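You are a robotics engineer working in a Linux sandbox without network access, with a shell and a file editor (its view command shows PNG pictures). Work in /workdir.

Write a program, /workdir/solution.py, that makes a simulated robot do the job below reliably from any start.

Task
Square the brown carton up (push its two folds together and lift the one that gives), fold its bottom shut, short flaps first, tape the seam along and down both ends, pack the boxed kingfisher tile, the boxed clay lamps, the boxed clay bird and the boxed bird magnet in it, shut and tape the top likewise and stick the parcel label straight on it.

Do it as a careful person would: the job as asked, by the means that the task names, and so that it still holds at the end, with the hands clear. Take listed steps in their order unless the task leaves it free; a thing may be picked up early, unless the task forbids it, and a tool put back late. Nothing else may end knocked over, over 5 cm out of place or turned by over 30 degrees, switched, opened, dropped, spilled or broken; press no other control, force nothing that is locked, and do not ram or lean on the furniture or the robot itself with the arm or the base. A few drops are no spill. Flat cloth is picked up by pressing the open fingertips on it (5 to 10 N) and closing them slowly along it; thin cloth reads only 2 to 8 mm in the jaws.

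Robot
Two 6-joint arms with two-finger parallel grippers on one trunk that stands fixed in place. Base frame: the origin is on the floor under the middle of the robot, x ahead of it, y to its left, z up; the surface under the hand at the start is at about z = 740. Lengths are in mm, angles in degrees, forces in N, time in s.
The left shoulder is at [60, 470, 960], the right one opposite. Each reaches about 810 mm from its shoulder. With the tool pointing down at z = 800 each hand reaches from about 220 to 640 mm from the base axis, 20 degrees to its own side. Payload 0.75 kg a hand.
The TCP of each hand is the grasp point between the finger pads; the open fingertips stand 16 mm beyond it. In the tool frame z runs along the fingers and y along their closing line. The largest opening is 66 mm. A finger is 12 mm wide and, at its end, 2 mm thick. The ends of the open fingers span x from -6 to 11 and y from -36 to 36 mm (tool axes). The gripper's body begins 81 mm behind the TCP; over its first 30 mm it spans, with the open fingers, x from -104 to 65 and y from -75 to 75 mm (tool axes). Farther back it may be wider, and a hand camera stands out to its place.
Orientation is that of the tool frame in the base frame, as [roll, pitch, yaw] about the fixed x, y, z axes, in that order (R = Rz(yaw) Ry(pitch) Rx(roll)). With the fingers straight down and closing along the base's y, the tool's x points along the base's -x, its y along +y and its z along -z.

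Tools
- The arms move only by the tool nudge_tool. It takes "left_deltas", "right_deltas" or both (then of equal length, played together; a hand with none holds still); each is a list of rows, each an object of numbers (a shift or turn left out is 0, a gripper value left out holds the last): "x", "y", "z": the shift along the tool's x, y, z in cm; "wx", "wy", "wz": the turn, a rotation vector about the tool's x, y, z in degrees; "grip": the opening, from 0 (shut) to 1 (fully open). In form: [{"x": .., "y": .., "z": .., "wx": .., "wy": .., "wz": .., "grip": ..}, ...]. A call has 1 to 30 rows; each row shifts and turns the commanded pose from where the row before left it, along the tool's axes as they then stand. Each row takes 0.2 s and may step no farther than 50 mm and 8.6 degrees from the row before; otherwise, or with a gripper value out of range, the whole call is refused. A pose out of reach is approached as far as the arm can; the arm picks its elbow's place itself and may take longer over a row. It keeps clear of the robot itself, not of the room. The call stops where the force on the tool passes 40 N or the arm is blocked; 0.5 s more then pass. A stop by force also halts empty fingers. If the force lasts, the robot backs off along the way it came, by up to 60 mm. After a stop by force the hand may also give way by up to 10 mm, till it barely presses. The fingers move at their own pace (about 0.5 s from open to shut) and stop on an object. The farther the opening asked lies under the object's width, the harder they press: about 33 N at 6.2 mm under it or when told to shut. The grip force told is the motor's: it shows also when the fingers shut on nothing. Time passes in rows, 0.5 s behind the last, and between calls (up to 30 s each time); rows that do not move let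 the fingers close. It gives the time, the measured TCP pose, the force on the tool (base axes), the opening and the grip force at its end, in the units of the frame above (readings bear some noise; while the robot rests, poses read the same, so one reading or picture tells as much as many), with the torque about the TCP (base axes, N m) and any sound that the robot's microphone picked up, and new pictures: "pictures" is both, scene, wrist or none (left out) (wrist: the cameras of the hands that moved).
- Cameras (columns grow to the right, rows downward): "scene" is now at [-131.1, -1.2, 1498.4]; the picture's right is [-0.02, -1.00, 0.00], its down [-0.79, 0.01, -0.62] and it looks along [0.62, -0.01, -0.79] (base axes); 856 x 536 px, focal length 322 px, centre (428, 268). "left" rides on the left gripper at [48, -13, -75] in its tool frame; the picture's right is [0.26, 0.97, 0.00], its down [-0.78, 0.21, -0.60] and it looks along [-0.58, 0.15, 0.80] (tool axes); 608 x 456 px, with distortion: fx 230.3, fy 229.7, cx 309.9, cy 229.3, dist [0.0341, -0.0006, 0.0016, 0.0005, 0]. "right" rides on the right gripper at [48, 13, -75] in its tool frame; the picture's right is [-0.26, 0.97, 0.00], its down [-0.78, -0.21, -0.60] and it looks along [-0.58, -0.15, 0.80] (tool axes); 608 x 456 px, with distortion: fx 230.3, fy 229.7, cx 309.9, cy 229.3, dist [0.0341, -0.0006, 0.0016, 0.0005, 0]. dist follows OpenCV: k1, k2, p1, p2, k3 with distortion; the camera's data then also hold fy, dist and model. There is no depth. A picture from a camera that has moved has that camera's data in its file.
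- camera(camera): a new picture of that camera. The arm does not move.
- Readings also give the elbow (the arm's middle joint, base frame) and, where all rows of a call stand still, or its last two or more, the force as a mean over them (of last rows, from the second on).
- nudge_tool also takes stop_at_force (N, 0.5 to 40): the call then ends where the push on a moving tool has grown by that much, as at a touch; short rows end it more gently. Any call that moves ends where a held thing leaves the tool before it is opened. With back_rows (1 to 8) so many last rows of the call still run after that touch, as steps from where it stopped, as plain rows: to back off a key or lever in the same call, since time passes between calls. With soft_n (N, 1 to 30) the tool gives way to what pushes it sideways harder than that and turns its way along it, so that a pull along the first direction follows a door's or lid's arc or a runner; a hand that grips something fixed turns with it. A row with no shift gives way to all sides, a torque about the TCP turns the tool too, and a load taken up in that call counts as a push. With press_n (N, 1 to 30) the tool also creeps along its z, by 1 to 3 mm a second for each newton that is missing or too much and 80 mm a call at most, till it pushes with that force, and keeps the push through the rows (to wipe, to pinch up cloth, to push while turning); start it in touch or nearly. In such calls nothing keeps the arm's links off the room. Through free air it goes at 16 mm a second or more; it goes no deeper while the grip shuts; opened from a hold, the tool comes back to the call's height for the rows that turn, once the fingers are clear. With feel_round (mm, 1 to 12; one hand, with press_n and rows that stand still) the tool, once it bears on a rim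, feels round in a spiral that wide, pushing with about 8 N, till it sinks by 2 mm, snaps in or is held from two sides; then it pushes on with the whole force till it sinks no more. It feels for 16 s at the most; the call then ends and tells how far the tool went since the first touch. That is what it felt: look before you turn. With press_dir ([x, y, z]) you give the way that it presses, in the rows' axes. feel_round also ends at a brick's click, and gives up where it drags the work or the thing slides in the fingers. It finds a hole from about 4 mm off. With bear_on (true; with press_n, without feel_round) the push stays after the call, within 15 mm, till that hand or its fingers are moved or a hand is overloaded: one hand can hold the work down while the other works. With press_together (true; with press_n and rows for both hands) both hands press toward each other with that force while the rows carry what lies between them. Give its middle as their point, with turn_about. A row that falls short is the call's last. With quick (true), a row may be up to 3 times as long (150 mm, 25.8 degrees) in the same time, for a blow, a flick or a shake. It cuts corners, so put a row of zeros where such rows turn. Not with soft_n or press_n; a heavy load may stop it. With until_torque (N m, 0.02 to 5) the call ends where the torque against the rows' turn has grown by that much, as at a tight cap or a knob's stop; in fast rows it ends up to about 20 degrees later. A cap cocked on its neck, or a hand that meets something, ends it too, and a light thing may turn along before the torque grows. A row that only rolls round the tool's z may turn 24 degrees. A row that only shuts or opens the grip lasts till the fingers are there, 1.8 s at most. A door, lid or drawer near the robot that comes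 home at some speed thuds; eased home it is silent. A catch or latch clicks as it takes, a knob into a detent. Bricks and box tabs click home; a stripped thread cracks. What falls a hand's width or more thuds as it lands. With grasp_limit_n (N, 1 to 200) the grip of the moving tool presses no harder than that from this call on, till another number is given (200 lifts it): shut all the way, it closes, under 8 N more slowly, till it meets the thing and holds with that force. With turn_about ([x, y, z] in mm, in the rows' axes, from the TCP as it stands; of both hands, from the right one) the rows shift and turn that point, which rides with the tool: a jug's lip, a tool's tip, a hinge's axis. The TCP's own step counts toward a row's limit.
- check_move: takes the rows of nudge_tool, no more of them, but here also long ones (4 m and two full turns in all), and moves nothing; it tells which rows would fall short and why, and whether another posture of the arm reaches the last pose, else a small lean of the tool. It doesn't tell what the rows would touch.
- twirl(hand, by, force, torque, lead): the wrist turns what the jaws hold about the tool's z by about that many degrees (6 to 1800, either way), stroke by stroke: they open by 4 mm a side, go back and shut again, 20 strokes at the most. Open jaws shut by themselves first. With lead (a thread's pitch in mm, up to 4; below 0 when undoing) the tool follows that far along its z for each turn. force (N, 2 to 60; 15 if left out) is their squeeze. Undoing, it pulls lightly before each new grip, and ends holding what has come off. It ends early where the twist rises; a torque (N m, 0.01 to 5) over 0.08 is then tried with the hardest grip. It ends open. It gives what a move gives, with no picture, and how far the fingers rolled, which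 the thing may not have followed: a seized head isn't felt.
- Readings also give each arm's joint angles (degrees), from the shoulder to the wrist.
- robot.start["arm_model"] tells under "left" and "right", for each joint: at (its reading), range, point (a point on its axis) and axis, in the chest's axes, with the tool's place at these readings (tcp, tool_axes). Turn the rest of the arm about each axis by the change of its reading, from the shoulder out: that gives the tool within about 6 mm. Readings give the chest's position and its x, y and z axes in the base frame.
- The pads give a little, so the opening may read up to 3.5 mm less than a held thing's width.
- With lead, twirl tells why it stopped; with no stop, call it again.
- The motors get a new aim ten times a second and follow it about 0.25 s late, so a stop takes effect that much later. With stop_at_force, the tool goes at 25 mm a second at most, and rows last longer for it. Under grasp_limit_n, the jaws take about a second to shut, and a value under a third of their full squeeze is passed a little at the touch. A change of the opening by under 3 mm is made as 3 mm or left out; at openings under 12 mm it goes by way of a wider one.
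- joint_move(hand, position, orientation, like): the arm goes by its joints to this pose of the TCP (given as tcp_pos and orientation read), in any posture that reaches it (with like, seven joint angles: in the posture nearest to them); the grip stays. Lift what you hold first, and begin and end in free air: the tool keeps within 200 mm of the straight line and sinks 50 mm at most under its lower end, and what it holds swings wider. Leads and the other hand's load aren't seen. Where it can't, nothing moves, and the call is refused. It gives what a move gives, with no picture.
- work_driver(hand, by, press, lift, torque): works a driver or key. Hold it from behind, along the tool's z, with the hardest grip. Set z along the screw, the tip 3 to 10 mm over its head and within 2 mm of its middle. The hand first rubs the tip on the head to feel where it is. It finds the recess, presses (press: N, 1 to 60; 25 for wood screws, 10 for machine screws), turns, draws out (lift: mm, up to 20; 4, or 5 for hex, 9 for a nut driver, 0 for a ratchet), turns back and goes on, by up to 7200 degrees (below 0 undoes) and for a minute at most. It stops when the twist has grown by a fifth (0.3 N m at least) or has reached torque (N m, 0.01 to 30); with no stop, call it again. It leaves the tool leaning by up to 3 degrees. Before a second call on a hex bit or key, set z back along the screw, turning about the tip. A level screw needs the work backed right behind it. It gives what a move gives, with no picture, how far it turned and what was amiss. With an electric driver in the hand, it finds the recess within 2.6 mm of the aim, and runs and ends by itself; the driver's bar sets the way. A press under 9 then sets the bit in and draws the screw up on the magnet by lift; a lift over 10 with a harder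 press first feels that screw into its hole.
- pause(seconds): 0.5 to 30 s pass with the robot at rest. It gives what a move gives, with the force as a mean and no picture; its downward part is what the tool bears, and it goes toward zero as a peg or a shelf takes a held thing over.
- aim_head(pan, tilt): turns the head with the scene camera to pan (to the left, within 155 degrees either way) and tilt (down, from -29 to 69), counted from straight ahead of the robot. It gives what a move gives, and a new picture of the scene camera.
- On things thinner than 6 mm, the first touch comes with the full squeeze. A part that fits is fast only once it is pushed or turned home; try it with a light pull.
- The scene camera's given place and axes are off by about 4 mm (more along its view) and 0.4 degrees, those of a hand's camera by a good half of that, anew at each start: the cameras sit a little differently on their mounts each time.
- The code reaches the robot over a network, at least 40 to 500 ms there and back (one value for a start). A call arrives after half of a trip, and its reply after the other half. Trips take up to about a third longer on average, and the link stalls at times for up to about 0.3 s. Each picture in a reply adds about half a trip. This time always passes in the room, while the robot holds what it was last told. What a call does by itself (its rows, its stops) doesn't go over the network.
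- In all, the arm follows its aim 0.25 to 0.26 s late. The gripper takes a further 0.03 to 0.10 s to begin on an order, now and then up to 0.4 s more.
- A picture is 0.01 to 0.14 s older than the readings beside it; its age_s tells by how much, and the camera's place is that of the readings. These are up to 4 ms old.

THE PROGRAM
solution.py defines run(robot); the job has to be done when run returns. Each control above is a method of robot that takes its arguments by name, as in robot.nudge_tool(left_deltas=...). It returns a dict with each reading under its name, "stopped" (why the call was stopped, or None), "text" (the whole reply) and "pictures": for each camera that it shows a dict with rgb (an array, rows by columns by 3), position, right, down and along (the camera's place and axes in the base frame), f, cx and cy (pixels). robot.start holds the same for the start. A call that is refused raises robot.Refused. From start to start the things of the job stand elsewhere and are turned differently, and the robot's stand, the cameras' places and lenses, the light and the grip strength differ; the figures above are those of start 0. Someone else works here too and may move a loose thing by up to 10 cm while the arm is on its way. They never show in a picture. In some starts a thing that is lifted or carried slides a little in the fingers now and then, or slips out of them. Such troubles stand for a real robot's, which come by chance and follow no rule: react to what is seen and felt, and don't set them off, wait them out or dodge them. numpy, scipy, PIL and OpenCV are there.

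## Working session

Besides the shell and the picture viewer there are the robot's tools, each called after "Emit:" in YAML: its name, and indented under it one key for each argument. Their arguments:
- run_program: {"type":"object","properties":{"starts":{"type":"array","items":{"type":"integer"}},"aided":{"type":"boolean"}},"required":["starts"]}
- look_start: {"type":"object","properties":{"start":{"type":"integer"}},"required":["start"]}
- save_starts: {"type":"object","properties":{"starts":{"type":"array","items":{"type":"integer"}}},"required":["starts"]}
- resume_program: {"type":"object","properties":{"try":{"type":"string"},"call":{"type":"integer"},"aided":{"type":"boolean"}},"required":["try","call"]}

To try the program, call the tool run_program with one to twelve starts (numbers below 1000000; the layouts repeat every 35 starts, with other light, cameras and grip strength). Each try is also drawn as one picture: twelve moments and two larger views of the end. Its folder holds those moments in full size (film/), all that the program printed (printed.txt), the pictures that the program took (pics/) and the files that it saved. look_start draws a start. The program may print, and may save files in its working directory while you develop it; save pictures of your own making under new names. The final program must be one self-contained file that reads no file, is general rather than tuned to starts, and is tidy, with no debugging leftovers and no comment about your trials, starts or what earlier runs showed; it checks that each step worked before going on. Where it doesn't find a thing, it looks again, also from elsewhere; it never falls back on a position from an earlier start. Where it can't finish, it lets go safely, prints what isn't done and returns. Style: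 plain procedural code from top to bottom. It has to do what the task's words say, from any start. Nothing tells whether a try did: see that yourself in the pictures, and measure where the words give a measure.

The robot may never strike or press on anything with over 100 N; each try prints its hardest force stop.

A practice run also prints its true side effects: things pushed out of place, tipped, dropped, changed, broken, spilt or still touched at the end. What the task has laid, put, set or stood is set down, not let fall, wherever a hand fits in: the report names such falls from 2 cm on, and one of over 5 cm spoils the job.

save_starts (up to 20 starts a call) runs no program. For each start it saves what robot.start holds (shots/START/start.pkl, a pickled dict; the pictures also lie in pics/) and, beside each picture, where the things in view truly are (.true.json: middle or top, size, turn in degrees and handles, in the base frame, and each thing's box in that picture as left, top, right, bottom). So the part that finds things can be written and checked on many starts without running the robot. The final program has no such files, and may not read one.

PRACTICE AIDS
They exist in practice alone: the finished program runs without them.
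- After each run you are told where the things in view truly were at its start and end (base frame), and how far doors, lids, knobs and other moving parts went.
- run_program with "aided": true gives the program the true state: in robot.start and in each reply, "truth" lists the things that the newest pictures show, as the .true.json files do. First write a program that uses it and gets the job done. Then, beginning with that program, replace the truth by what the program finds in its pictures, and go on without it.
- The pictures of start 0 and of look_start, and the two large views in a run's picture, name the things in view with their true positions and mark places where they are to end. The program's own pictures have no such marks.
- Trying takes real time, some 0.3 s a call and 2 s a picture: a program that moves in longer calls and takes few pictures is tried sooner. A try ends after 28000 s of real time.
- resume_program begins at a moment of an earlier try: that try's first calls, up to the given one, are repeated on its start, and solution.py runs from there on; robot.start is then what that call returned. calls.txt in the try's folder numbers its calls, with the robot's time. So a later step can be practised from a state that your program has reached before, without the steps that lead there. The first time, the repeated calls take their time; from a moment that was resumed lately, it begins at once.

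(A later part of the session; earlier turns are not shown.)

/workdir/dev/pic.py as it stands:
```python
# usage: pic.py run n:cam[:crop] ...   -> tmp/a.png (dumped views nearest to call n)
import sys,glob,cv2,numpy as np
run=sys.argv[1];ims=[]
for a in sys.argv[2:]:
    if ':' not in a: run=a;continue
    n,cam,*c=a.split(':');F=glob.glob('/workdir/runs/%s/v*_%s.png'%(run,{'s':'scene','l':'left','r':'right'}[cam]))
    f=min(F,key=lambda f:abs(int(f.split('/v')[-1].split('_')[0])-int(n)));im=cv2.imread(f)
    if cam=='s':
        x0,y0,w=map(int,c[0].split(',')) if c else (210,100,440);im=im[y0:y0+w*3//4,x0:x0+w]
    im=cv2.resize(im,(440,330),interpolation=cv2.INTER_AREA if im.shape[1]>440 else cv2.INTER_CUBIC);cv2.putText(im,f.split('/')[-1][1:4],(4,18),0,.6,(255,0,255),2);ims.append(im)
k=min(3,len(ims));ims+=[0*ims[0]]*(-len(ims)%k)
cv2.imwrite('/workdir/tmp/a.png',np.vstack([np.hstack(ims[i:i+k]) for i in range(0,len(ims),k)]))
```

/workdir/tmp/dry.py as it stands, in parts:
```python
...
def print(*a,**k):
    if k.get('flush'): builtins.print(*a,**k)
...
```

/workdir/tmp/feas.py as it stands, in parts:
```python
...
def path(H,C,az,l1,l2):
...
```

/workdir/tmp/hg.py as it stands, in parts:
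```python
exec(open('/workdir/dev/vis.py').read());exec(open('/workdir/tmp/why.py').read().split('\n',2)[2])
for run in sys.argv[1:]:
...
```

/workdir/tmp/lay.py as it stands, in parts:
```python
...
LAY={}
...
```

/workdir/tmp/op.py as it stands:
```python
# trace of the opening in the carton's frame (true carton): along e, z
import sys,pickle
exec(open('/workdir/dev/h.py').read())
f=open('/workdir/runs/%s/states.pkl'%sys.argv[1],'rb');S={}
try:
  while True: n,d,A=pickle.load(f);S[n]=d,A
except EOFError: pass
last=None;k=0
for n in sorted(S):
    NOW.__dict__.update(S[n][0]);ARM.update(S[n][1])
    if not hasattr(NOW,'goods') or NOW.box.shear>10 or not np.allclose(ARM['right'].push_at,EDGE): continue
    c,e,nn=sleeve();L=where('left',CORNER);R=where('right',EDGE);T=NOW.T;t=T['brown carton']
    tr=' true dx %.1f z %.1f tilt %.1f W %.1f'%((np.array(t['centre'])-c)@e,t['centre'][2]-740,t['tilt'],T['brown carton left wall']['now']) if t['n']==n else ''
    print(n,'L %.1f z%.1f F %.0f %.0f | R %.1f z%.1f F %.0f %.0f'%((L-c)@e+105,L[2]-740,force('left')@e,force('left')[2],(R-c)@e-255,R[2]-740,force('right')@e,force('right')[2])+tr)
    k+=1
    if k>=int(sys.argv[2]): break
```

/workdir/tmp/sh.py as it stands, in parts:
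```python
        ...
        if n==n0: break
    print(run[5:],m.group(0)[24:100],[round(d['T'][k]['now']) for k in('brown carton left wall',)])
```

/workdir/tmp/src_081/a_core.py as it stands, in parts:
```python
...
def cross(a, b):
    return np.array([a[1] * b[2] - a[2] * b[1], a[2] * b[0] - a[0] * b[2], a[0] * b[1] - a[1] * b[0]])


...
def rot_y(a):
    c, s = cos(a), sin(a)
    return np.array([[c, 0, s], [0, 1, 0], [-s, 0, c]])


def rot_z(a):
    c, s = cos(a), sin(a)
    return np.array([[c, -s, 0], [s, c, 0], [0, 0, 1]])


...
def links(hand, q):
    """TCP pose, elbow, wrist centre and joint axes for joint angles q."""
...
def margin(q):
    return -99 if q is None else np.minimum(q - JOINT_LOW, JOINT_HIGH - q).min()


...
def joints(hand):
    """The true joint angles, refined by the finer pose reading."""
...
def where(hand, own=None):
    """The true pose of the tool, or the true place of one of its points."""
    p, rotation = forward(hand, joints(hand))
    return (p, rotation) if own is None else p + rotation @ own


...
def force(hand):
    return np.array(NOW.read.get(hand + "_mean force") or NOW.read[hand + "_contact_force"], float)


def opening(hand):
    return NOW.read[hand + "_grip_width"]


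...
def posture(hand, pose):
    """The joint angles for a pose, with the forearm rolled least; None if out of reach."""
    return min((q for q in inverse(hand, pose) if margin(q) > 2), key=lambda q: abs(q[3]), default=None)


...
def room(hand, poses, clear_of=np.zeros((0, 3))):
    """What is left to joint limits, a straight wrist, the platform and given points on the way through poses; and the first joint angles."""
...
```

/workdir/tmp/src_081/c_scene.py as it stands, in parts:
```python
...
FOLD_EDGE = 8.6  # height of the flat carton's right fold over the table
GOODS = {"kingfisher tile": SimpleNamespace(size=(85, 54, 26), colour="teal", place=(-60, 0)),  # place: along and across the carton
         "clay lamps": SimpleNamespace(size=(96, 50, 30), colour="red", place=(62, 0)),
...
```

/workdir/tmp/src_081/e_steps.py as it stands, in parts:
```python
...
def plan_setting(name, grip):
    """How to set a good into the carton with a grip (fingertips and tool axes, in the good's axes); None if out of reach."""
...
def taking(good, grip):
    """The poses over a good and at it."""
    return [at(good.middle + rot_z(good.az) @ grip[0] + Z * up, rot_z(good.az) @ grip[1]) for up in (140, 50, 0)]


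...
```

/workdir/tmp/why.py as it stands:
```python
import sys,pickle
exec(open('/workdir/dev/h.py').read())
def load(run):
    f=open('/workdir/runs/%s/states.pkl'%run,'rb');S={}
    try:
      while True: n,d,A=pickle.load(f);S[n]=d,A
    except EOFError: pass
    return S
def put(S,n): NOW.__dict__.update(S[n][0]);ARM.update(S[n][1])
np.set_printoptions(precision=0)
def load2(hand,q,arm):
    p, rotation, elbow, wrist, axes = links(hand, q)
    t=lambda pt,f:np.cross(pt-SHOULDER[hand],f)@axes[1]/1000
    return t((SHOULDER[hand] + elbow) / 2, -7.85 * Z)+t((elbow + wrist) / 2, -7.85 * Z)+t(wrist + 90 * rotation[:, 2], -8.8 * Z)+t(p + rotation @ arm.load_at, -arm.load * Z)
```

```bash
cd /workdir; python3 tmp/op.py 081_start103 70 | tail -22 | cut -c1-70 | awk 'NR<9 || NR>17'; ls runs/081_start103 | grep "^v" | tr '\n' ' '; python3 dev/pic.py 081_start103 46:r 81:r 97:r 46:s:440,180,160 81:s:440,180,160 97:s:440,180,160
```

```text
93 L -9.1 z147.5 F -3 -1 | R 8.2 z171.6 F 2 -0 true dx 1.3 z 2.0 tilt 
94 L 9.0 z59.3 F 1 2 | R 4.2 z96.2 F -1 2 true dx 1.3 z 2.0 tilt 0.0 W
95 L 9.0 z59.3 F 1 3 | R 4.2 z96.2 F -1 1 true dx 1.3 z 2.0 tilt 0.0 W
96 L 9.0 z59.3 F 1 3 | R 4.2 z96.2 F -1 1 true dx 1.3 z 2.0 tilt 0.0 W
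97 L 9.0 z59.3 F 1 3 | R 4.2 z96.2 F -1 1 true dx 1.3 z 2.0 tilt 0.0 W
98 L -5.5 z17.8 F 2 -2 | R 4.8 z38.7 F -0 2 true dx 1.7 z 2.0 tilt 0.0
99 L -7.8 z2.0 F -9 14 | R 2.0 z16.0 F 2 2 true dx 1.7 z 2.0 tilt 0.0 
100 L -7.8 z2.0 F -9 14 | R 1.8 z16.0 F 2 2 true dx 1.7 z 2.0 tilt 0.0
110 L 9.9 z61.7 F 1 2 | R 5.1 z96.5 F -1 2 true dx 1.4 z 2.0 tilt 0.0 
111 L 9.9 z61.7 F 1 2 | R 5.1 z96.5 F -1 2 true dx 1.4 z 2.0 tilt 0.0 
112 L -3.0 z20.3 F 2 -2 | R 4.4 z40.2 F -1 1 true dx 1.4 z 2.0 tilt 0.
113 L -4.8 z2.4 F -6 10 | R 3.6 z15.8 F 2 2 true dx 1.4 z 2.0 tilt 0.0
114 L -4.8 z2.4 F -7 11 | R 3.6 z15.8 F 2 2 true dx 1.4 z 2.0 tilt 0.0
v028_0_left.png v028_10_left.png v028_11_right.png v028_12_left.png v028_13_right.png v028_14_left.png v028_15_right.png v028_16_scene.png v028_1_right.png v028_2_left.png v028_3_right.png v028_4_left.png v028_5_right.png v028_6_left.png v028_7_right.png v028_8_left.png v028_9_right.png v033_0_scene.png v033_1_left.png v033_2_right.png v041_0_scene.png v041_1_left.png v041_2_right.png v046_0_scene.png v046_1_left.png v046_2_right.png v076_0_scene.png v076_1_left.png v076_2_right.png v081_0_scene.png v081_1_left.png v081_2_right.png v092_0_scene.png v092_1_left.png v092_2_right.png v097_0_scene.png v097_1_left.png v097_2_right.png v106_0_scene.png v106_1_left.png v106_2_right.png v111_0_scene.png v111_1_left.png v111_2_right.png 
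```

View /workdir/tmp/a.png

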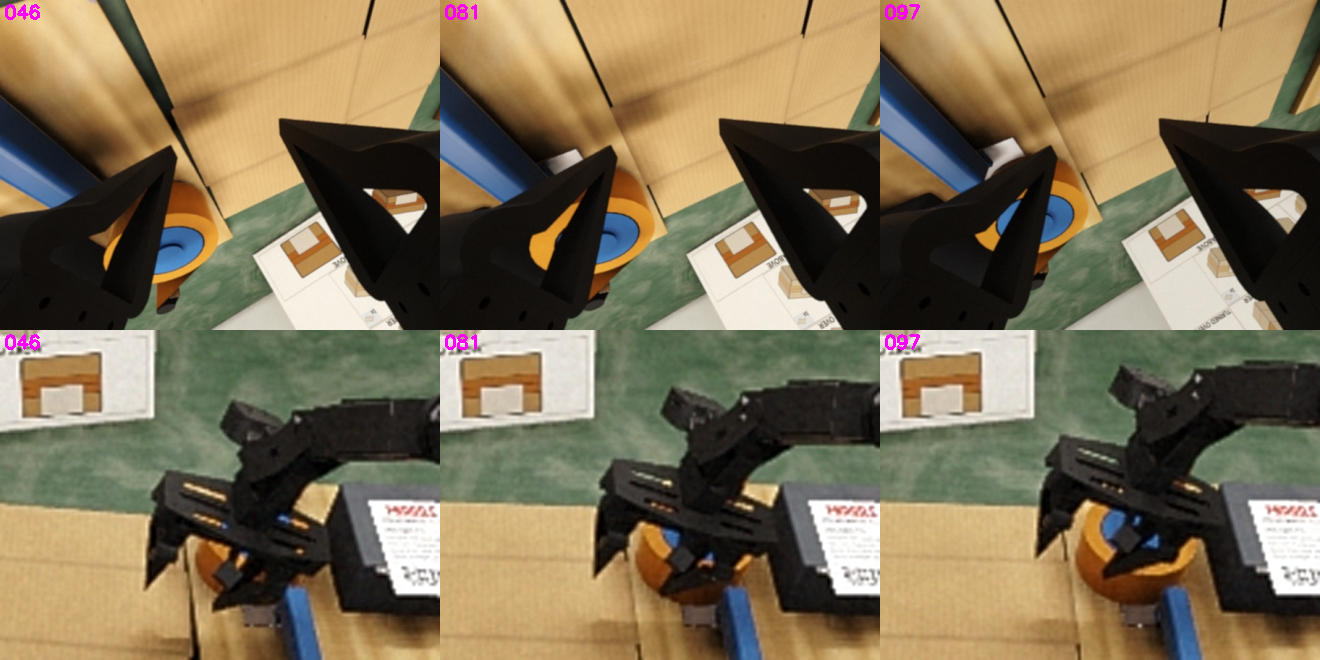

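```bash
cd /workdir; cat tmp/lay.py; cat > tmp/gap.py <<'E'
exec(open('/workdir/dev/h.py').read())
sys.path.insert(0,'/workdir/tmp')
from lay import LAY
print([ (k,v.get('size')) for k,v in LAY[0].items() if 'board' in k])
import glob
for s in range(35):
    T=LAY[s]
    if 'brown carton' not in T: continue
    t=T['brown carton'];c=np.array(t['centre'],float);e=rot_z(t['yaw'])@X;n=cross(Z,e);o=[]
    for name,p,sg in(('packing ware board',c+e*255,1),('order ware board',c-e*105,-1)):
        b=T.get(name)
        if b and b.get('size'):
            be=rot_z(b['yaw'])@X;o.append([round(sg*(np.array(b['centre'])-(p+n*k))@be-b['size'][0]/2) for k in(-126,-35,126)]+[b['size'][0]])
        else: o.append(None)
    print(s,c[:2].astype(int),t['yaw'],*o)
E
python3 tmp/gap.py
```

```text
import json,numpy as np
LAY={}
for s in range(35):
    T={}
    for c in('scene','left','right'):
        try:
            for t in json.load(open(f'/workdir/shots/{s}/pics/000_{c}.true.json'))['things']: T.setdefault(t['name'],t)
        except FileNotFoundError: pass
    LAY[s]=T
if __name__=='__main__':
  for s,T in LAY.items():
    f=lambda n:('%4d %4d %4d'%(*T[n]['centre'][:2],T[n]['yaw'])) if n in T else '   -    -    -'
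    print('%2d'%s,'carton',f('brown carton'),'| gun',f('blue tape gun'),'| label',f('parcel label'),'| board',f('order ware board'),[n for n in T if 'carton' not in n and 'boxed' not in n and n not in('blue tape gun','parcel label','order ware board')])
[('order ware board', [270.0, 320.0, 12.0])]
0 [466  71] -82.0 None [57, 39, 9, 270.0]
1 [426 110] -88.0 None [34, 34, 34, 270.0]
2 [426 198] -83.0 None [68, 49, 16, 270.0]
3 [482  99] -88.0 None [41, 40, 37, 270.0]
4 [415  11] -81.0 None [59, 51, 37, 270.0]
5 [481  15] -100.0 None [5, 21, 48, 270.0]
6 [427  -9] -101.0 None [52, 61, 78, 270.0]
7 [479  98] -104.0 None [15, 42, 89, 270.0]
8 [451   2] -80.0 None [61, 47, 21, 270.0]
9 [420 110] -90.0 None [22, 24, 26, 270.0]
10 [418 206] -85.0 [14, 17, 23, 270.0] [45, 32, 10, 270.0]
12 [484  70] -89.0 None [40, 39, 36, 270.0]
13 [487  54] -91.0 None [47, 54, 69, 270.0]
14 [476 155] -85.0 None [58, 45, 23, 270.0]
15 [410  95] -84.0 None [44, 37, 26, 270.0]
16 [472  39] -94.0 None [46, 49, 55, 270.0]
17 [426  57] -91.0 None [30, 30, 30, 270.0]
18 [454 181] -92.0 None None
19 [405   3] -104.0 None [24, 42, 72, 270.0]
20 [435  39] -90.0 None None
21 [484  43] -93.0 None [37, 48, 68, 270.0]
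22 [470  60] -95.0 None [20, 30, 47, 270.0]
23 [474  65] -103.0 None [25, 38, 60, 270.0]
24 [399 105] -90.0 None [47, 44, 38, 270.0]
25 [416 166] -89.0 None [22, 32, 49, 270.0]
26 [468 175] -78.0 [5, 26, 62, 270.0] [72, 49, 7, 270.0]
27 [431 168] -96.0 None [13, 28, 56, 270.0]
28 [448  -1] -94.0 None [48, 49, 52, 270.0]
29 [470  53] -103.0 None [11, 26, 54, 270.0]
30 [466 204] -97.0 [30, 24, 12, 270.0] [16, 30, 55, 270.0]
31 [483  56] -89.0 None [53, 43, 26, 270.0]
32 [454  88] -97.0 None [63, 62, 59, 270.0]
33 [463  39] -90.0 None [56, 53, 48, 270.0]
34 [449 169] -101.0 None [17, 33, 61, 270.0]
```

```bash
cd /workdir; cat > tmp/gap2.py <<'E'
exec(open('/workdir/dev/h.py').read())
sys.path.insert(0,'/workdir/tmp')
from lay import LAY
for s in range(35):
    T=LAY[s]
    if 'brown carton' not in T: continue
    t=T['brown carton'];c=np.array(t['centre'],float);e=rot_z(t['yaw'])@X;n=cross(Z,e);l=T['parcel label'];be=rot_z(l['yaw'])@X
    b=np.array(l['centre'])-be*66
    if 'packing ware board' in T: chk=(np.array(T['packing ware board']['centre'])-b)@np.column_stack([be,cross(Z,be)])
    else: chk=''
    print(s,t['yaw'],l['yaw'],[round((b-(c+e*255+n*k))@be-135) for k in(-126,-35,126)],chk,end=' | ' if s%2==0 else '\n')
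E
python3 tmp/gap2.py; grep -h " table " runs/07[47]_*/log.txt runs/081_*/log.txt | awk '{printf "%s/%s ", $3,$4}'
```

```text
0 -82.0 -93.0 [25, 42, 73]  | 1 -88.0 -92.0 [23, 30, 41] 
2 -83.0 -86.0 [9, 14, 23]  | 3 -88.0 -86.0 [17, 14, 8] 
4 -81.0 -93.0 [6, 25, 58]  | 5 -100.0 -93.0 [33, 22, 3] 
6 -101.0 -99.0 [21, 18, 13]  | 7 -104.0 -92.0 [55, 36, 2] 
8 -80.0 -85.0 [24, 32, 46]  | 9 -90.0 -105.0 [-1, 22, 64] 
10 -85.0 -87.0 [14, 17, 22] [ 0.6 -5.6] | 12 -89.0 -94.0 [31, 39, 53]  | 13 -91.0 -96.0 [6, 14, 28] 
14 -85.0 -89.0 [8, 14, 26]  | 15 -84.0 -88.0 [15, 21, 33] 
16 -94.0 -93.0 [7, 5, 2]  | 17 -91.0 -89.0 [29, 26, 21] 
18 -92.0 -95.0 [50, 55, 63]  | 19 -104.0 -102.0 [24, 21, 15] 
20 -90.0 -86.0 [24, 18, 7]  | 21 -93.0 -98.0 [0, 8, 22] 
22 -95.0 -92.0 [19, 14, 6]  | 23 -103.0 -97.0 [45, 35, 18] 
24 -90.0 -90.0 [7, 7, 7]  | 25 -89.0 -96.0 [25, 36, 56] 
26 -78.0 -91.0 [5, 26, 62] [ 0.1 -5.2] | 27 -96.0 -79.0 [73, 47, 0] 
28 -94.0 -94.0 [14, 14, 14]  | 29 -103.0 -96.0 [45, 33, 14] 
30 -97.0 -93.0 [30, 24, 12] [ 0.1 -4.5] | 31 -89.0 -92.0 [26, 31, 39] 
32 -97.0 -86.0 [59, 41, 11]  | 33 -90.0 -93.0 [3, 8, 16] 
34 -101.0 -85.0 [97, 72, 28]  | 0.5/0.4 -2.2/-1.2 -1.4/-1.8 -1.5/-0.7 -4.7/-2.1 1.3/0.4 -2.0/-1.3 0.6/4.0 -1.3/4.7 -1.2/3.5 -1.2/3.3 2.3/0.5 0.3/0.0 -1.9/-1.3 -1.2/-1.7 -1.6/-0.9 1.1/0.3 -2.0/-1.1 -2.0/-1.0 -2.3/-1.0 -1.8/2.6 2.7/1.2 -0.8/-0.2 2.9/2.8 -1.9/4.4 -2.3/9.9 -2.1/15.2 -1.7/15.0 -0.9/-1.0 -4.8/-3.3 -1.4/-1.9 1.2/0.1 -1.5/3.0 -1.5/2.0 
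```

```bash
cd /workdir; cat runs/081_start100/log.txt | cut -c1-140 | sed -n '10,40p'; cat > tmp/st.py <<'E'
exec(open('/workdir/tmp/why.py').read())
S=load(sys.argv[1])
for n in range(int(sys.argv[2]),int(sys.argv[3])+1):
    if n not in S: continue
    put(S,n);T=NOW.T;t=T['brown carton']
    print(n,'L',where('left',np.zeros(3)),'F',force('left'),'g%.1f'%opening('left'),'| R',where('right',EDGE),force('right'),'C',np.array(t['centre']).astype(int),t['yaw'],t['tilt'],'W',T['brown carton left wall']['now'],'lB',T['brown carton left bottom flap']['now'])
E
python3 tmp/st.py 081_start100 52 70
```

```text
 33 find_flat sleeve sh2 w 0.67 (0.43) at [466 206] -97 moved [2 0] -0 carton err [0.8 2.1] -0.1 tilt 0
 35 table -0.8 -0.2 20 -35 18.25 10.77
 40 edge off 0.8 s362.8
 47 span 362.4 -> 357.6 push 19
 59 find_sleeve sleeve sh86 w 0.55 (0.33) at [467 210] -88 moved [1 8] 9 carton err [4.2 2.3] 0.3 tilt 0
 63 find_sleeve sleeve sh83 w 0.49 (0.27) at [463 220] -80 moved [-4 10] 7 carton err [ 3.1 -0.4] 0.7 tilt 2
 67 find_sleeve sleeve sh80 w 0.47 (0.25) at [463 227] -78 moved [0 7] 3 carton err [6.1 2.2] 0.3 tilt 3
 68 MISHAP a move was stopped: stopped in row 9 (left hand): the force on the tool passed its limit at 43 N (the readings are from after the
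 77 find_carton_anew sleeve sh60 w 0.61 (0.38) at [482 240] -86 moved [20 14] -8 carton err [0.8 7.9] -1.0 tilt 1
 83 find_sleeve sleeve sh62 w 0.60 (0.37) at [482 238] -86 moved [ 0 -3] -0 carton err [0.4 5.3] -1.3 tilt 1
 90 find_sleeve sleeve sh86 w 0.41 (0.21) at [497 205] -86 moved [13 11] 1 carton err [0.8 6.5] 0.4 tilt 11
103 find_stood bottom up sh99 w 0.36 (0.19) at [401  65] -90 moved [-1 16] -0 carton err [69.  35.7] -39.4 tilt 90
103 MISHAP the carton does not stand
111 find_carton_anew bottom up sh99 w 0.35 (0.17) at [442 136] -53 moved [41 71] 38 carton err [-9.3 10.6] -1.6 tilt 90
111 find_carton_anew bottom up sh80 w 0.37 (0.18) at [459 113] -51 moved [ 17 -23] 2 carton err [  7.6 -12.6] 0.1 tilt 90
111    flaps [ 0.   0.  33.   4.5] bB=23 lW=57 rB=-10
111 == CK stand t 259.1
111 MISHAP the short flaps would not stay folded
119 find_carton_anew bottom up sh80 w 0.41 (0.22) at [458 114] -51 moved [-1  1] 0 carton err [  7.  -11.6] 0.1 tilt 90
119    flaps [ 0.  0. 33.  0.] bB=23 lW=57 rB=-10
119 MISHAP the short flaps would not stay folded
127 find_carton_anew bottom up sh80 w 0.40 (0.21) at [458 114] -51 moved [0 0] -0 carton err [  7. -12.] 0.0 tilt 90
127    flaps [ 0.   0.  31.5  0. ] bB=23 lW=57 rB=-10
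127 MISHAP the short flaps would not stay folded
135 find_carton_anew bottom up sh80 w 0.40 (0.21) at [458 113] -51 moved [ 0 -1] -0 carton err [  7.3 -12.6] -0.2 tilt 90
135    flaps [ 0.   0.  31.5  0. ] bB=23 lW=57 rB=-10
135 MISHAP the short flaps would not stay folded
52 L [449. 326. 756.] F [ 1. 10.  8.] g0.0 | R [415.  88. 893.] [-6. -8. 10.] C [464 202 744] -94.0 1 W 86.7 lB 0.0
53 L [449. 338. 769.] F [ 5. -1. -3.] g0.0 | R [415.  99. 894.] [-5. -7. 10.] C [462 202 742] -93.0 0 W 89.9 lB 0.0
54 L [452. 383. 909.] F [-1. -0. -3.] g0.0 | R [415. 100. 894.] [-4. -6.  9.] C [462 203 742] -93.0 0 W 90.1 lB 0.0
55 L [333. 353. 908.] F [ 3. -2.  0.] g65.8 | R [415. 100. 894.] [-3. -4. 10.] C [462 203 742] -93.0 0 W 90.1 lB 0.0
56 L [332. 334. 872.] F [-2. 13.  6.] g64.0 | R [425.  93. 894.] [ -2. -13.  15.] C [463 208 742] -88.0 0 W 86.6 lB 0.0
57 L [332. 334. 872.] F [-3. 13.  7.] g64.0 | R [425.  93. 894.] [ -2. -14.  15.] C [463 208 742] -88.0 0 W 86.6 lB 0.0
58 L [332. 334. 872.] F [-3. 13.  7.] g64.0 | R [425.  93. 894.] [ -2. -14.  15.] C [463 208 742] -88.0 0 W 86.5 lB 0.0
59 L [332. 334. 872.] F [-3. 13.  7.] g64.0 | R [425.  93. 894.] [ -2. -14.  15.] C [463 208 742] -88.0 0 W 86.4 lB 0.0
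60 L [312. 314. 869.] F [-5. 14.  3.] g64.0 | R [435.  86. 892.] [  2. -13.  12.] C [460 221 743] -81.0 2 W 81.1 lB 0.0
61 L [312. 314. 869.] F [-5. 13.  3.] g64.0 | R [435.  86. 892.] [  2. -13.  12.] C [460 221 743] -81.0 2 W 81.1 lB 0.0
62 L [312. 314. 869.] F [-5. 13.  3.] g64.0 | R [435.  86. 892.] [  2. -13.  12.] C [460 221 743] -81.0 2 W 81.0 lB 0.0
63 L [312. 314. 869.] F [-5. 13.  3.] g64.0 | R [435.  86. 892.] [  2. -13.  12.] C [460 221 743] -81.0 2 W 80.9 lB 0.0
64 L [300. 304. 870.] F [-2. 18.  4.] g63.4 | R [437.  84. 891.] [  1. -17.  13.] C [457 225 744] -78.0 3 W 79.3 lB 0.0
65 L [300. 304. 870.] F [-2. 18.  4.] g63.4 | R [437.  84. 891.] [  1. -17.  14.] C [457 225 744] -78.0 3 W 79.2 lB 0.0
66 L [300. 304. 870.] F [-2. 18.  4.] g63.4 | R [437.  84. 891.] [  1. -17.  14.] C [457 225 744] -78.0 3 W 79.2 lB 0.0
67 L [300. 304. 870.] F [-2. 18.  4.] g63.4 | R [437.  84. 891.] [  1. -17.  14.] C [457 225 744] -78.0 3 W 79.1 lB 0.0
68 L [344. 307. 827.] F [-21.  18.  29.] g65.4 | R [446.  78. 893.] [  3. -20.  17.] C [464 228 745] -79.0 2 W 74.8 lB 0.0
69 L [342. 306. 827.] F [ 1. -1. -1.] g66.0 | R [445.  79. 893.] [-0. -0.  0.] C [482 228 742] -83.0 1 W 62.2 lB -1.1
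70 L [342. 306. 827.] F [ 0. -0. -1.] g66.0 | R [445.  79. 893.] [-0. -0.  0.] C [482 228 742] -83.0 1 W 62.2 lB -1.1
```

```bash
cd /workdir; cat > tmp/pk.py <<'E'
exec(open('/workdir/tmp/why.py').read())
S=load('081_start102');put(S,350);print(NOW.box,NOW.goods['kingfisher tile'])
name='kingfisher tile';good=NOW.goods[name];_,width,height=good.size
for flip,tilt in itertools.product((0,180),(0,14,-14,28,-28)):
    grip=np.array([0,0,height/2-17]),rot_z(flip)@rot_y(tilt)@np.diag([-1,1,-1.])
    P=taking(good,grip);print(flip,tilt,'%.0f'%margin(posture('left',P[2])),'%.0f'%room('left',P)[0],posture('left',P[2]),[np.linalg.norm(p[0]-p[1][:,2]*199.7-SHOULDER['left']).round() for p in P],bool(plan_setting(name,grip)))
E
python3 tmp/pk.py; grep -h "tile" runs/081_start102/log.txt | head -3
```

```text
namespace(middle=array([356.,   0., 740.]), az=np.float64(-93.64506737165397), stance='upright', shear=90.0, flaps=array([-42., -44., -50., -60.]), taped=False) namespace(middle=array([604., 255., 765.]), az=np.float64(-110.20858237674045), way=0, size=array([85., 54., 26.]), colour='teal')
0 0 8 -99 [ 22.  62.  41.  -0.  77. -89.] [np.float64(606.0), np.float64(589.0), np.float64(586.0)] True
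0 14 6 -99 [ 27.  64.  38. -14.  79. -81.] [np.float64(608.0), np.float64(592.0), np.float64(589.0)] True
0 -14 7 -2 [ 16.  63.  40.  14.  78. -97.] [np.float64(605.0), np.float64(589.0), np.float64(586.0)] True
0 28 -99 -99 None [np.float64(611.0), np.float64(598.0), np.float64(596.0)] True
0 -28 3 -99 [  12.   67.   36.   28.   82. -104.] [np.float64(606.0), np.float64(593.0), np.float64(592.0)] True
180 0 8 -99 [22. 62. 41. -0. 77. 91.] [np.float64(606.0), np.float64(589.0), np.float64(586.0)] True
180 14 7 -2 [16. 63. 40. 14. 78. 83.] [np.float64(605.0), np.float64(589.0), np.float64(586.0)] True
180 -14 6 -99 [ 27.  64.  38. -14.  79.  99.] [np.float64(608.0), np.float64(592.0), np.float64(589.0)] True
180 28 3 -99 [12. 67. 36. 28. 82. 76.] [np.float64(606.0), np.float64(593.0), np.float64(592.0)] True
180 -28 -99 -99 None [np.float64(611.0), np.float64(598.0), np.float64(596.0)] True
 28 find_all   w 0.68 (0.49) at [604 255] -110 moved [ 144 -122] -110 r tile err [ 9.4 -3. ] -0.2 tilt 0
350 MISHAP the kingfisher tile is out of reach
356 MISHAP the kingfisher tile is out of reach
```

```bash
cd /workdir; grep -v "find_carton\|clasp" runs/081_start94/log.txt | sed -n '/CK foldT/,/CK tapeT/p' | cut -c1-110 | grep "leans\|held gun\|tape"| head -24; python3 tmp/tp.py 081_start94 660 725 | cut -c1-110 | head -30
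```

```text
656 held gun w 0.64 pitch -0.5 true 0.0 grip [-34.6 -16.4  -4.2] g 22.0
660 held gun w 0.54 pitch -0.9 true -0.3 grip [-33.1 -19.2  -1.5] g 22.0
660 leans -50 -52 -60
673 held gun w 0.54 pitch 2.7 true 3.9 grip [-38.  -19.8  -1.4] g 22.0
682 held gun w 0.54 pitch 2.7 true 3.1 grip [-43.  -19.   -0.6] g 22.0
688 held gun w 0.73 pitch 3.7 true 2.7 grip [-40.1 -14.5  -1.1] g 22.0
688 leans 71 65 57
714 held gun w 0.64 pitch 48.9 true 49.6 grip [-52.  -18.2  -7.5] g 22.0
744 tape [  0. 100. 100.]
748 tape [  0. 100. 100.]
855 held gun w 0.66 pitch -3.4 true -3.5 grip [-35.7 -16.7  -4.1] g 22.0
859 held gun w 0.51 pitch -3.7 true -3.2 grip [-34.4 -18.1  -1.9] g 22.0
859 leans -50 -50 -56
874 held gun w 0.54 pitch 1.8 true 3.1 grip [-40.3 -19.1  -2.4] g 22.0
883 held gun w 0.54 pitch 2.1 true 1.7 grip [-44.3 -18.2  -1.8] g 22.0
889 held gun w 0.70 pitch 2.6 true 3.0 grip [-40.4 -16.   -4. ] g 22.0
889 leans 71 65 57
915 held gun w 0.64 pitch 47.7 true 48.0 grip [-54.8 -17.5  -9.7] g 22.0
945 tape [100. 100.   0.]
949 tape [100. 100.   0.]
1056 held gun w 0.65 pitch 3.7 true 4.2 grip [-34.6 -16.4  -4.1] g 22.0
1060 held gun w 0.53 pitch 3.3 true 4.2 grip [-34.3 -18.7  -1.9] g 22.0
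1060 leans -50 -54 -56
1073 held gun w 0.55 pitch 5.4 true 6.0 grip [-38.2 -18.8  -2.4] g 22.0
660 aim [-160  10] is [-160  -2  8] F [ 3 -4 -2] g220 T [-157  0  11] l-41
661 aim [-130 -44] is [-131  -1 -45] F [ 0 -2 -2] g220 T [-128  -1 -46] l-49
662 aim [-130 -44] is [-130  -1 -44] F [-1 1 -6] g220 T [-128  -1 -44] l-49
663 aim [-121 -44] is [-119  -1 -48] F [-8 4 -8] g227 T [-122  1 -59] l-45
664 aim [-121 -37] is [-111  -2 -40] F [-8 4 -8] g238 T [-121  6 -63] l-40
665 aim [-120  -8] is [-109  -3 -13] F [-5 5 -9] g245 T [-121  8 -41] l-41
666 aim [-121  17] is [-113  -3  11] F [-3 -2 -6] g245 T [-122  9 -21] l-47
667 aim [-121  17] is [-113  -3  12] F [-3 -3 -5] g245 T [-122  9 -19] l-47
668 aim [-124  -8] is [-124  -2 -10] F [ 2 -4 -1] g241 T [-131  8 -39] l-49
669 aim [-124  -4] is [-123  -2  -8] F [-3 6 -8] g220 T [-123  9 -18] l-27
670 aim [-123  22] is [-122  -3  18] F [ 0 -0 -8] g220 T [-120  10  10] l-28
674 aim [-92 26] is [-92 -3 21] F [-1 6 -6] g220 T [-86 -2 21] l-6
675 aim [-92 12] is [-92 -2 13] F [-1 1 4] g220 T [-86 -3 12] l-4
676 aim [-10 12] is [-10 -2 12] F [-2 -4 4] g220 T [-2 -5 12] l-5
677 aim [-10 12] is [-9 -1 12] F [-1 -4 4] g220 T [-1 -2 12] l-5
678 aim [-10 12] is [-9 -1 12] F [-1 -3 4] g220 T [-2 -3 12] l-5
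683 aim [97 12] is [96 -3 8] F [-3 -4 2] g220 T [103 -9 12] l-4
684 aim [97 20] is [97 -2 16] F [-0 0 -7] g220 T [103 -6 20] l-4
685 aim [124 18] is [127 -1 16] F [-4 -5 -3] g220 T [135 -4 16] l28
689 aim [131 -8] is [131 -3 -11] F [-6 -5 -2] g220 T [131 -7 -9] l71
690 aim [131 -8] is [131 -1 -7] F [-4 -5 -2] g220 T [132 -7 -4] l71
691 aim [131 -8] is [130 -1 -9] F [ 6 5 -9] g220 T [130 -6 -6] l72
692 aim [131 -8] is [130 -1 -9] F [-1 0 -7] g220 T [129 -8 -5] l72
693 aim [121 -8] is [112  1 -11] F [ 9 5 -8] g230 T [120 -7 -22] l66
694 aim [121  2] is [105  2 -8] F [ 9 5 -7] g241 T [121 -8 -31] l61
695 aim [121 -5] is [100  2 -13] F [ 8 5 -8] g245 T [120 -7 -36] l55
696 aim [120 -19] is [ 98  2 -27] F [ 7 5 -8] g245 T [121 -10 -49] l47
698 aim [124 -44] is [123 -1 -44] F [-5 -5 -2] g245 T [145 -11 -65] l47
699 aim [129 -48] is [130 -2 -52] F [ 5 5 -7] g238 T [152 -4 -56] l13
700 aim [ 0 70] is [-0 -3 66] F [ 1 6 -5] g220 T [-0 5 62] l-0
```

```bash
cd /workdir; for d in runs/081_*; do echo $d $(stat -c %y $d/pics/$(ls $d/pics | head -1) $d/film.png | cut -c12-19); done; grep -h "CK" runs/081_start94/log.txt | tr '\n' ' '; nproc; uptime; du -sh runs; df -h . | tail -1
```

```text
runs/081_start100 00:00:00 00:00:00
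runs/081_start102 00:00:00 00:00:00
runs/081_start103 00:00:00 00:00:00
runs/081_start110 00:00:00 00:00:00
runs/081_start117 00:00:00 00:00:00
runs/081_start75 00:00:00 00:00:00
runs/081_start87 00:00:00 00:00:00
runs/081_start94 00:00:00 00:00:00
 28 == CK survey t 34.8 204 == CK stand t 324.7 229 == CK foldB t 393.3 366 == CK tapeB t 642.4 404 == CK roll t 707.5 448 == CK splay t 785.6 473 == CK pack0 t 828.6 497 == CK pack1 t 870.9 523 == CK pack2 t 918.6 548 == CK pack3 t 960.6 573 == CK foldT t 1018.9 1148 == CK tapeT t 1950.9 1188 == CK label t 2023.1 1194 == CK check t 2031.5 2
 11:17:15 up 22:52,  0 users,  load average: 0.00, 0.00, 0.00
8.5G	runs
/dev/vda        252G   11G   71G  13% /
```

```bash
cd /workdir; cat > tmp/lb.py <<'E'
exec(open('/workdir/tmp/why.py').read())
import glob
for d in sorted(glob.glob('/workdir/runs/077_*')+glob.glob('/workdir/runs/081_*')):
    S=load(d.split('/')[-1]);N=[n for n in sorted(S) if S[n][1]['right'].holds=='label']
    if not N: continue
    for n in N[:1]+N[1:2]*('87' in d or '89' in d):
        put(S,n);q=joints('right');p,R,el,w,_=links('right',q);print(d[-11:],n,NOW.pinch,'label',NOW.label.middle[:2],'q',q,'wrist',w-SHOULDER['right'],'tcp',p,NOW.stop)
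E
python3 tmp/lb.py
```

```text
077_start70 998 (45, -1) label [ 483. -431.] q [  25.  -15.  164.   62.  -22. -130.] wrist [122.  56.  48.] tcp [ 323. -421.  867.] None
077_start72 624 (38, -1) label [ 461. -270.] q [  63.    0.  154.   81.  -43. -123.] wrist [ 86. 171.  30.] tcp [ 302. -285.  867.] None
077_start80 685 (45, -1) label [ 428. -270.] q [ 70.  -4. 153. -79.  41.  43.] wrist [ 68. 182.  48.] tcp [ 269. -279.  867.] None
077_start89 643 (60, -1) label [ 403. -483.] q [ 21. -32. 166. -39.  26. -25.] wrist [101.  39.  80.] tcp [ 260. -452.  868.] short
077_start89 644 (60, -1) label [ 403. -483.] q [ 21. -32. 166. -39.  26. -25.] wrist [101.  39.  80.] tcp [ 259. -452.  867.] short
077_start96 624 (38, -1) label [ 468. -307.] q [  62.    1.  155.   83.  -45. -122.] wrist [ 90. 166.  27.] tcp [ 308. -305.  865.] None
81_start110 603 (45, -1) label [ 464. -455.] q [  16.  -21.  169.   51.  -17. -126.] wrist [104.  30.  48.] tcp [ 305. -447.  867.] None
81_start117 692 (45, -1) label [ 482. -420.] q [  32.  -13.  162.   75.  -26. -135.] wrist [123.  76.  49.] tcp [ 323. -405.  868.] None
081_start75 587 (45, -1) label [ 464. -454.] q [  17.  -21.  168.   56.  -17. -130.] wrist [105.  32.  50.] tcp [ 306. -446.  868.] None
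081_start87 630 (52, -1) label [ 424. -426.] q [ 24. -29. 168. -70.  15.  -2.] wrist [94. 42. 65.] tcp [ 277. -426.  867.] short
081_start87 631 (52, -1) label [ 424. -426.] q [ 24. -29. 168. -70.  15.  -2.] wrist [94. 42. 65.] tcp [ 277. -426.  867.] short
081_start94 1160 (52, -1) label [ 424. -360.] q [ 54. -20. 162. -68.  33.  22.] wrist [ 83. 112.  66.] tcp [ 265. -359.  868.] None
```

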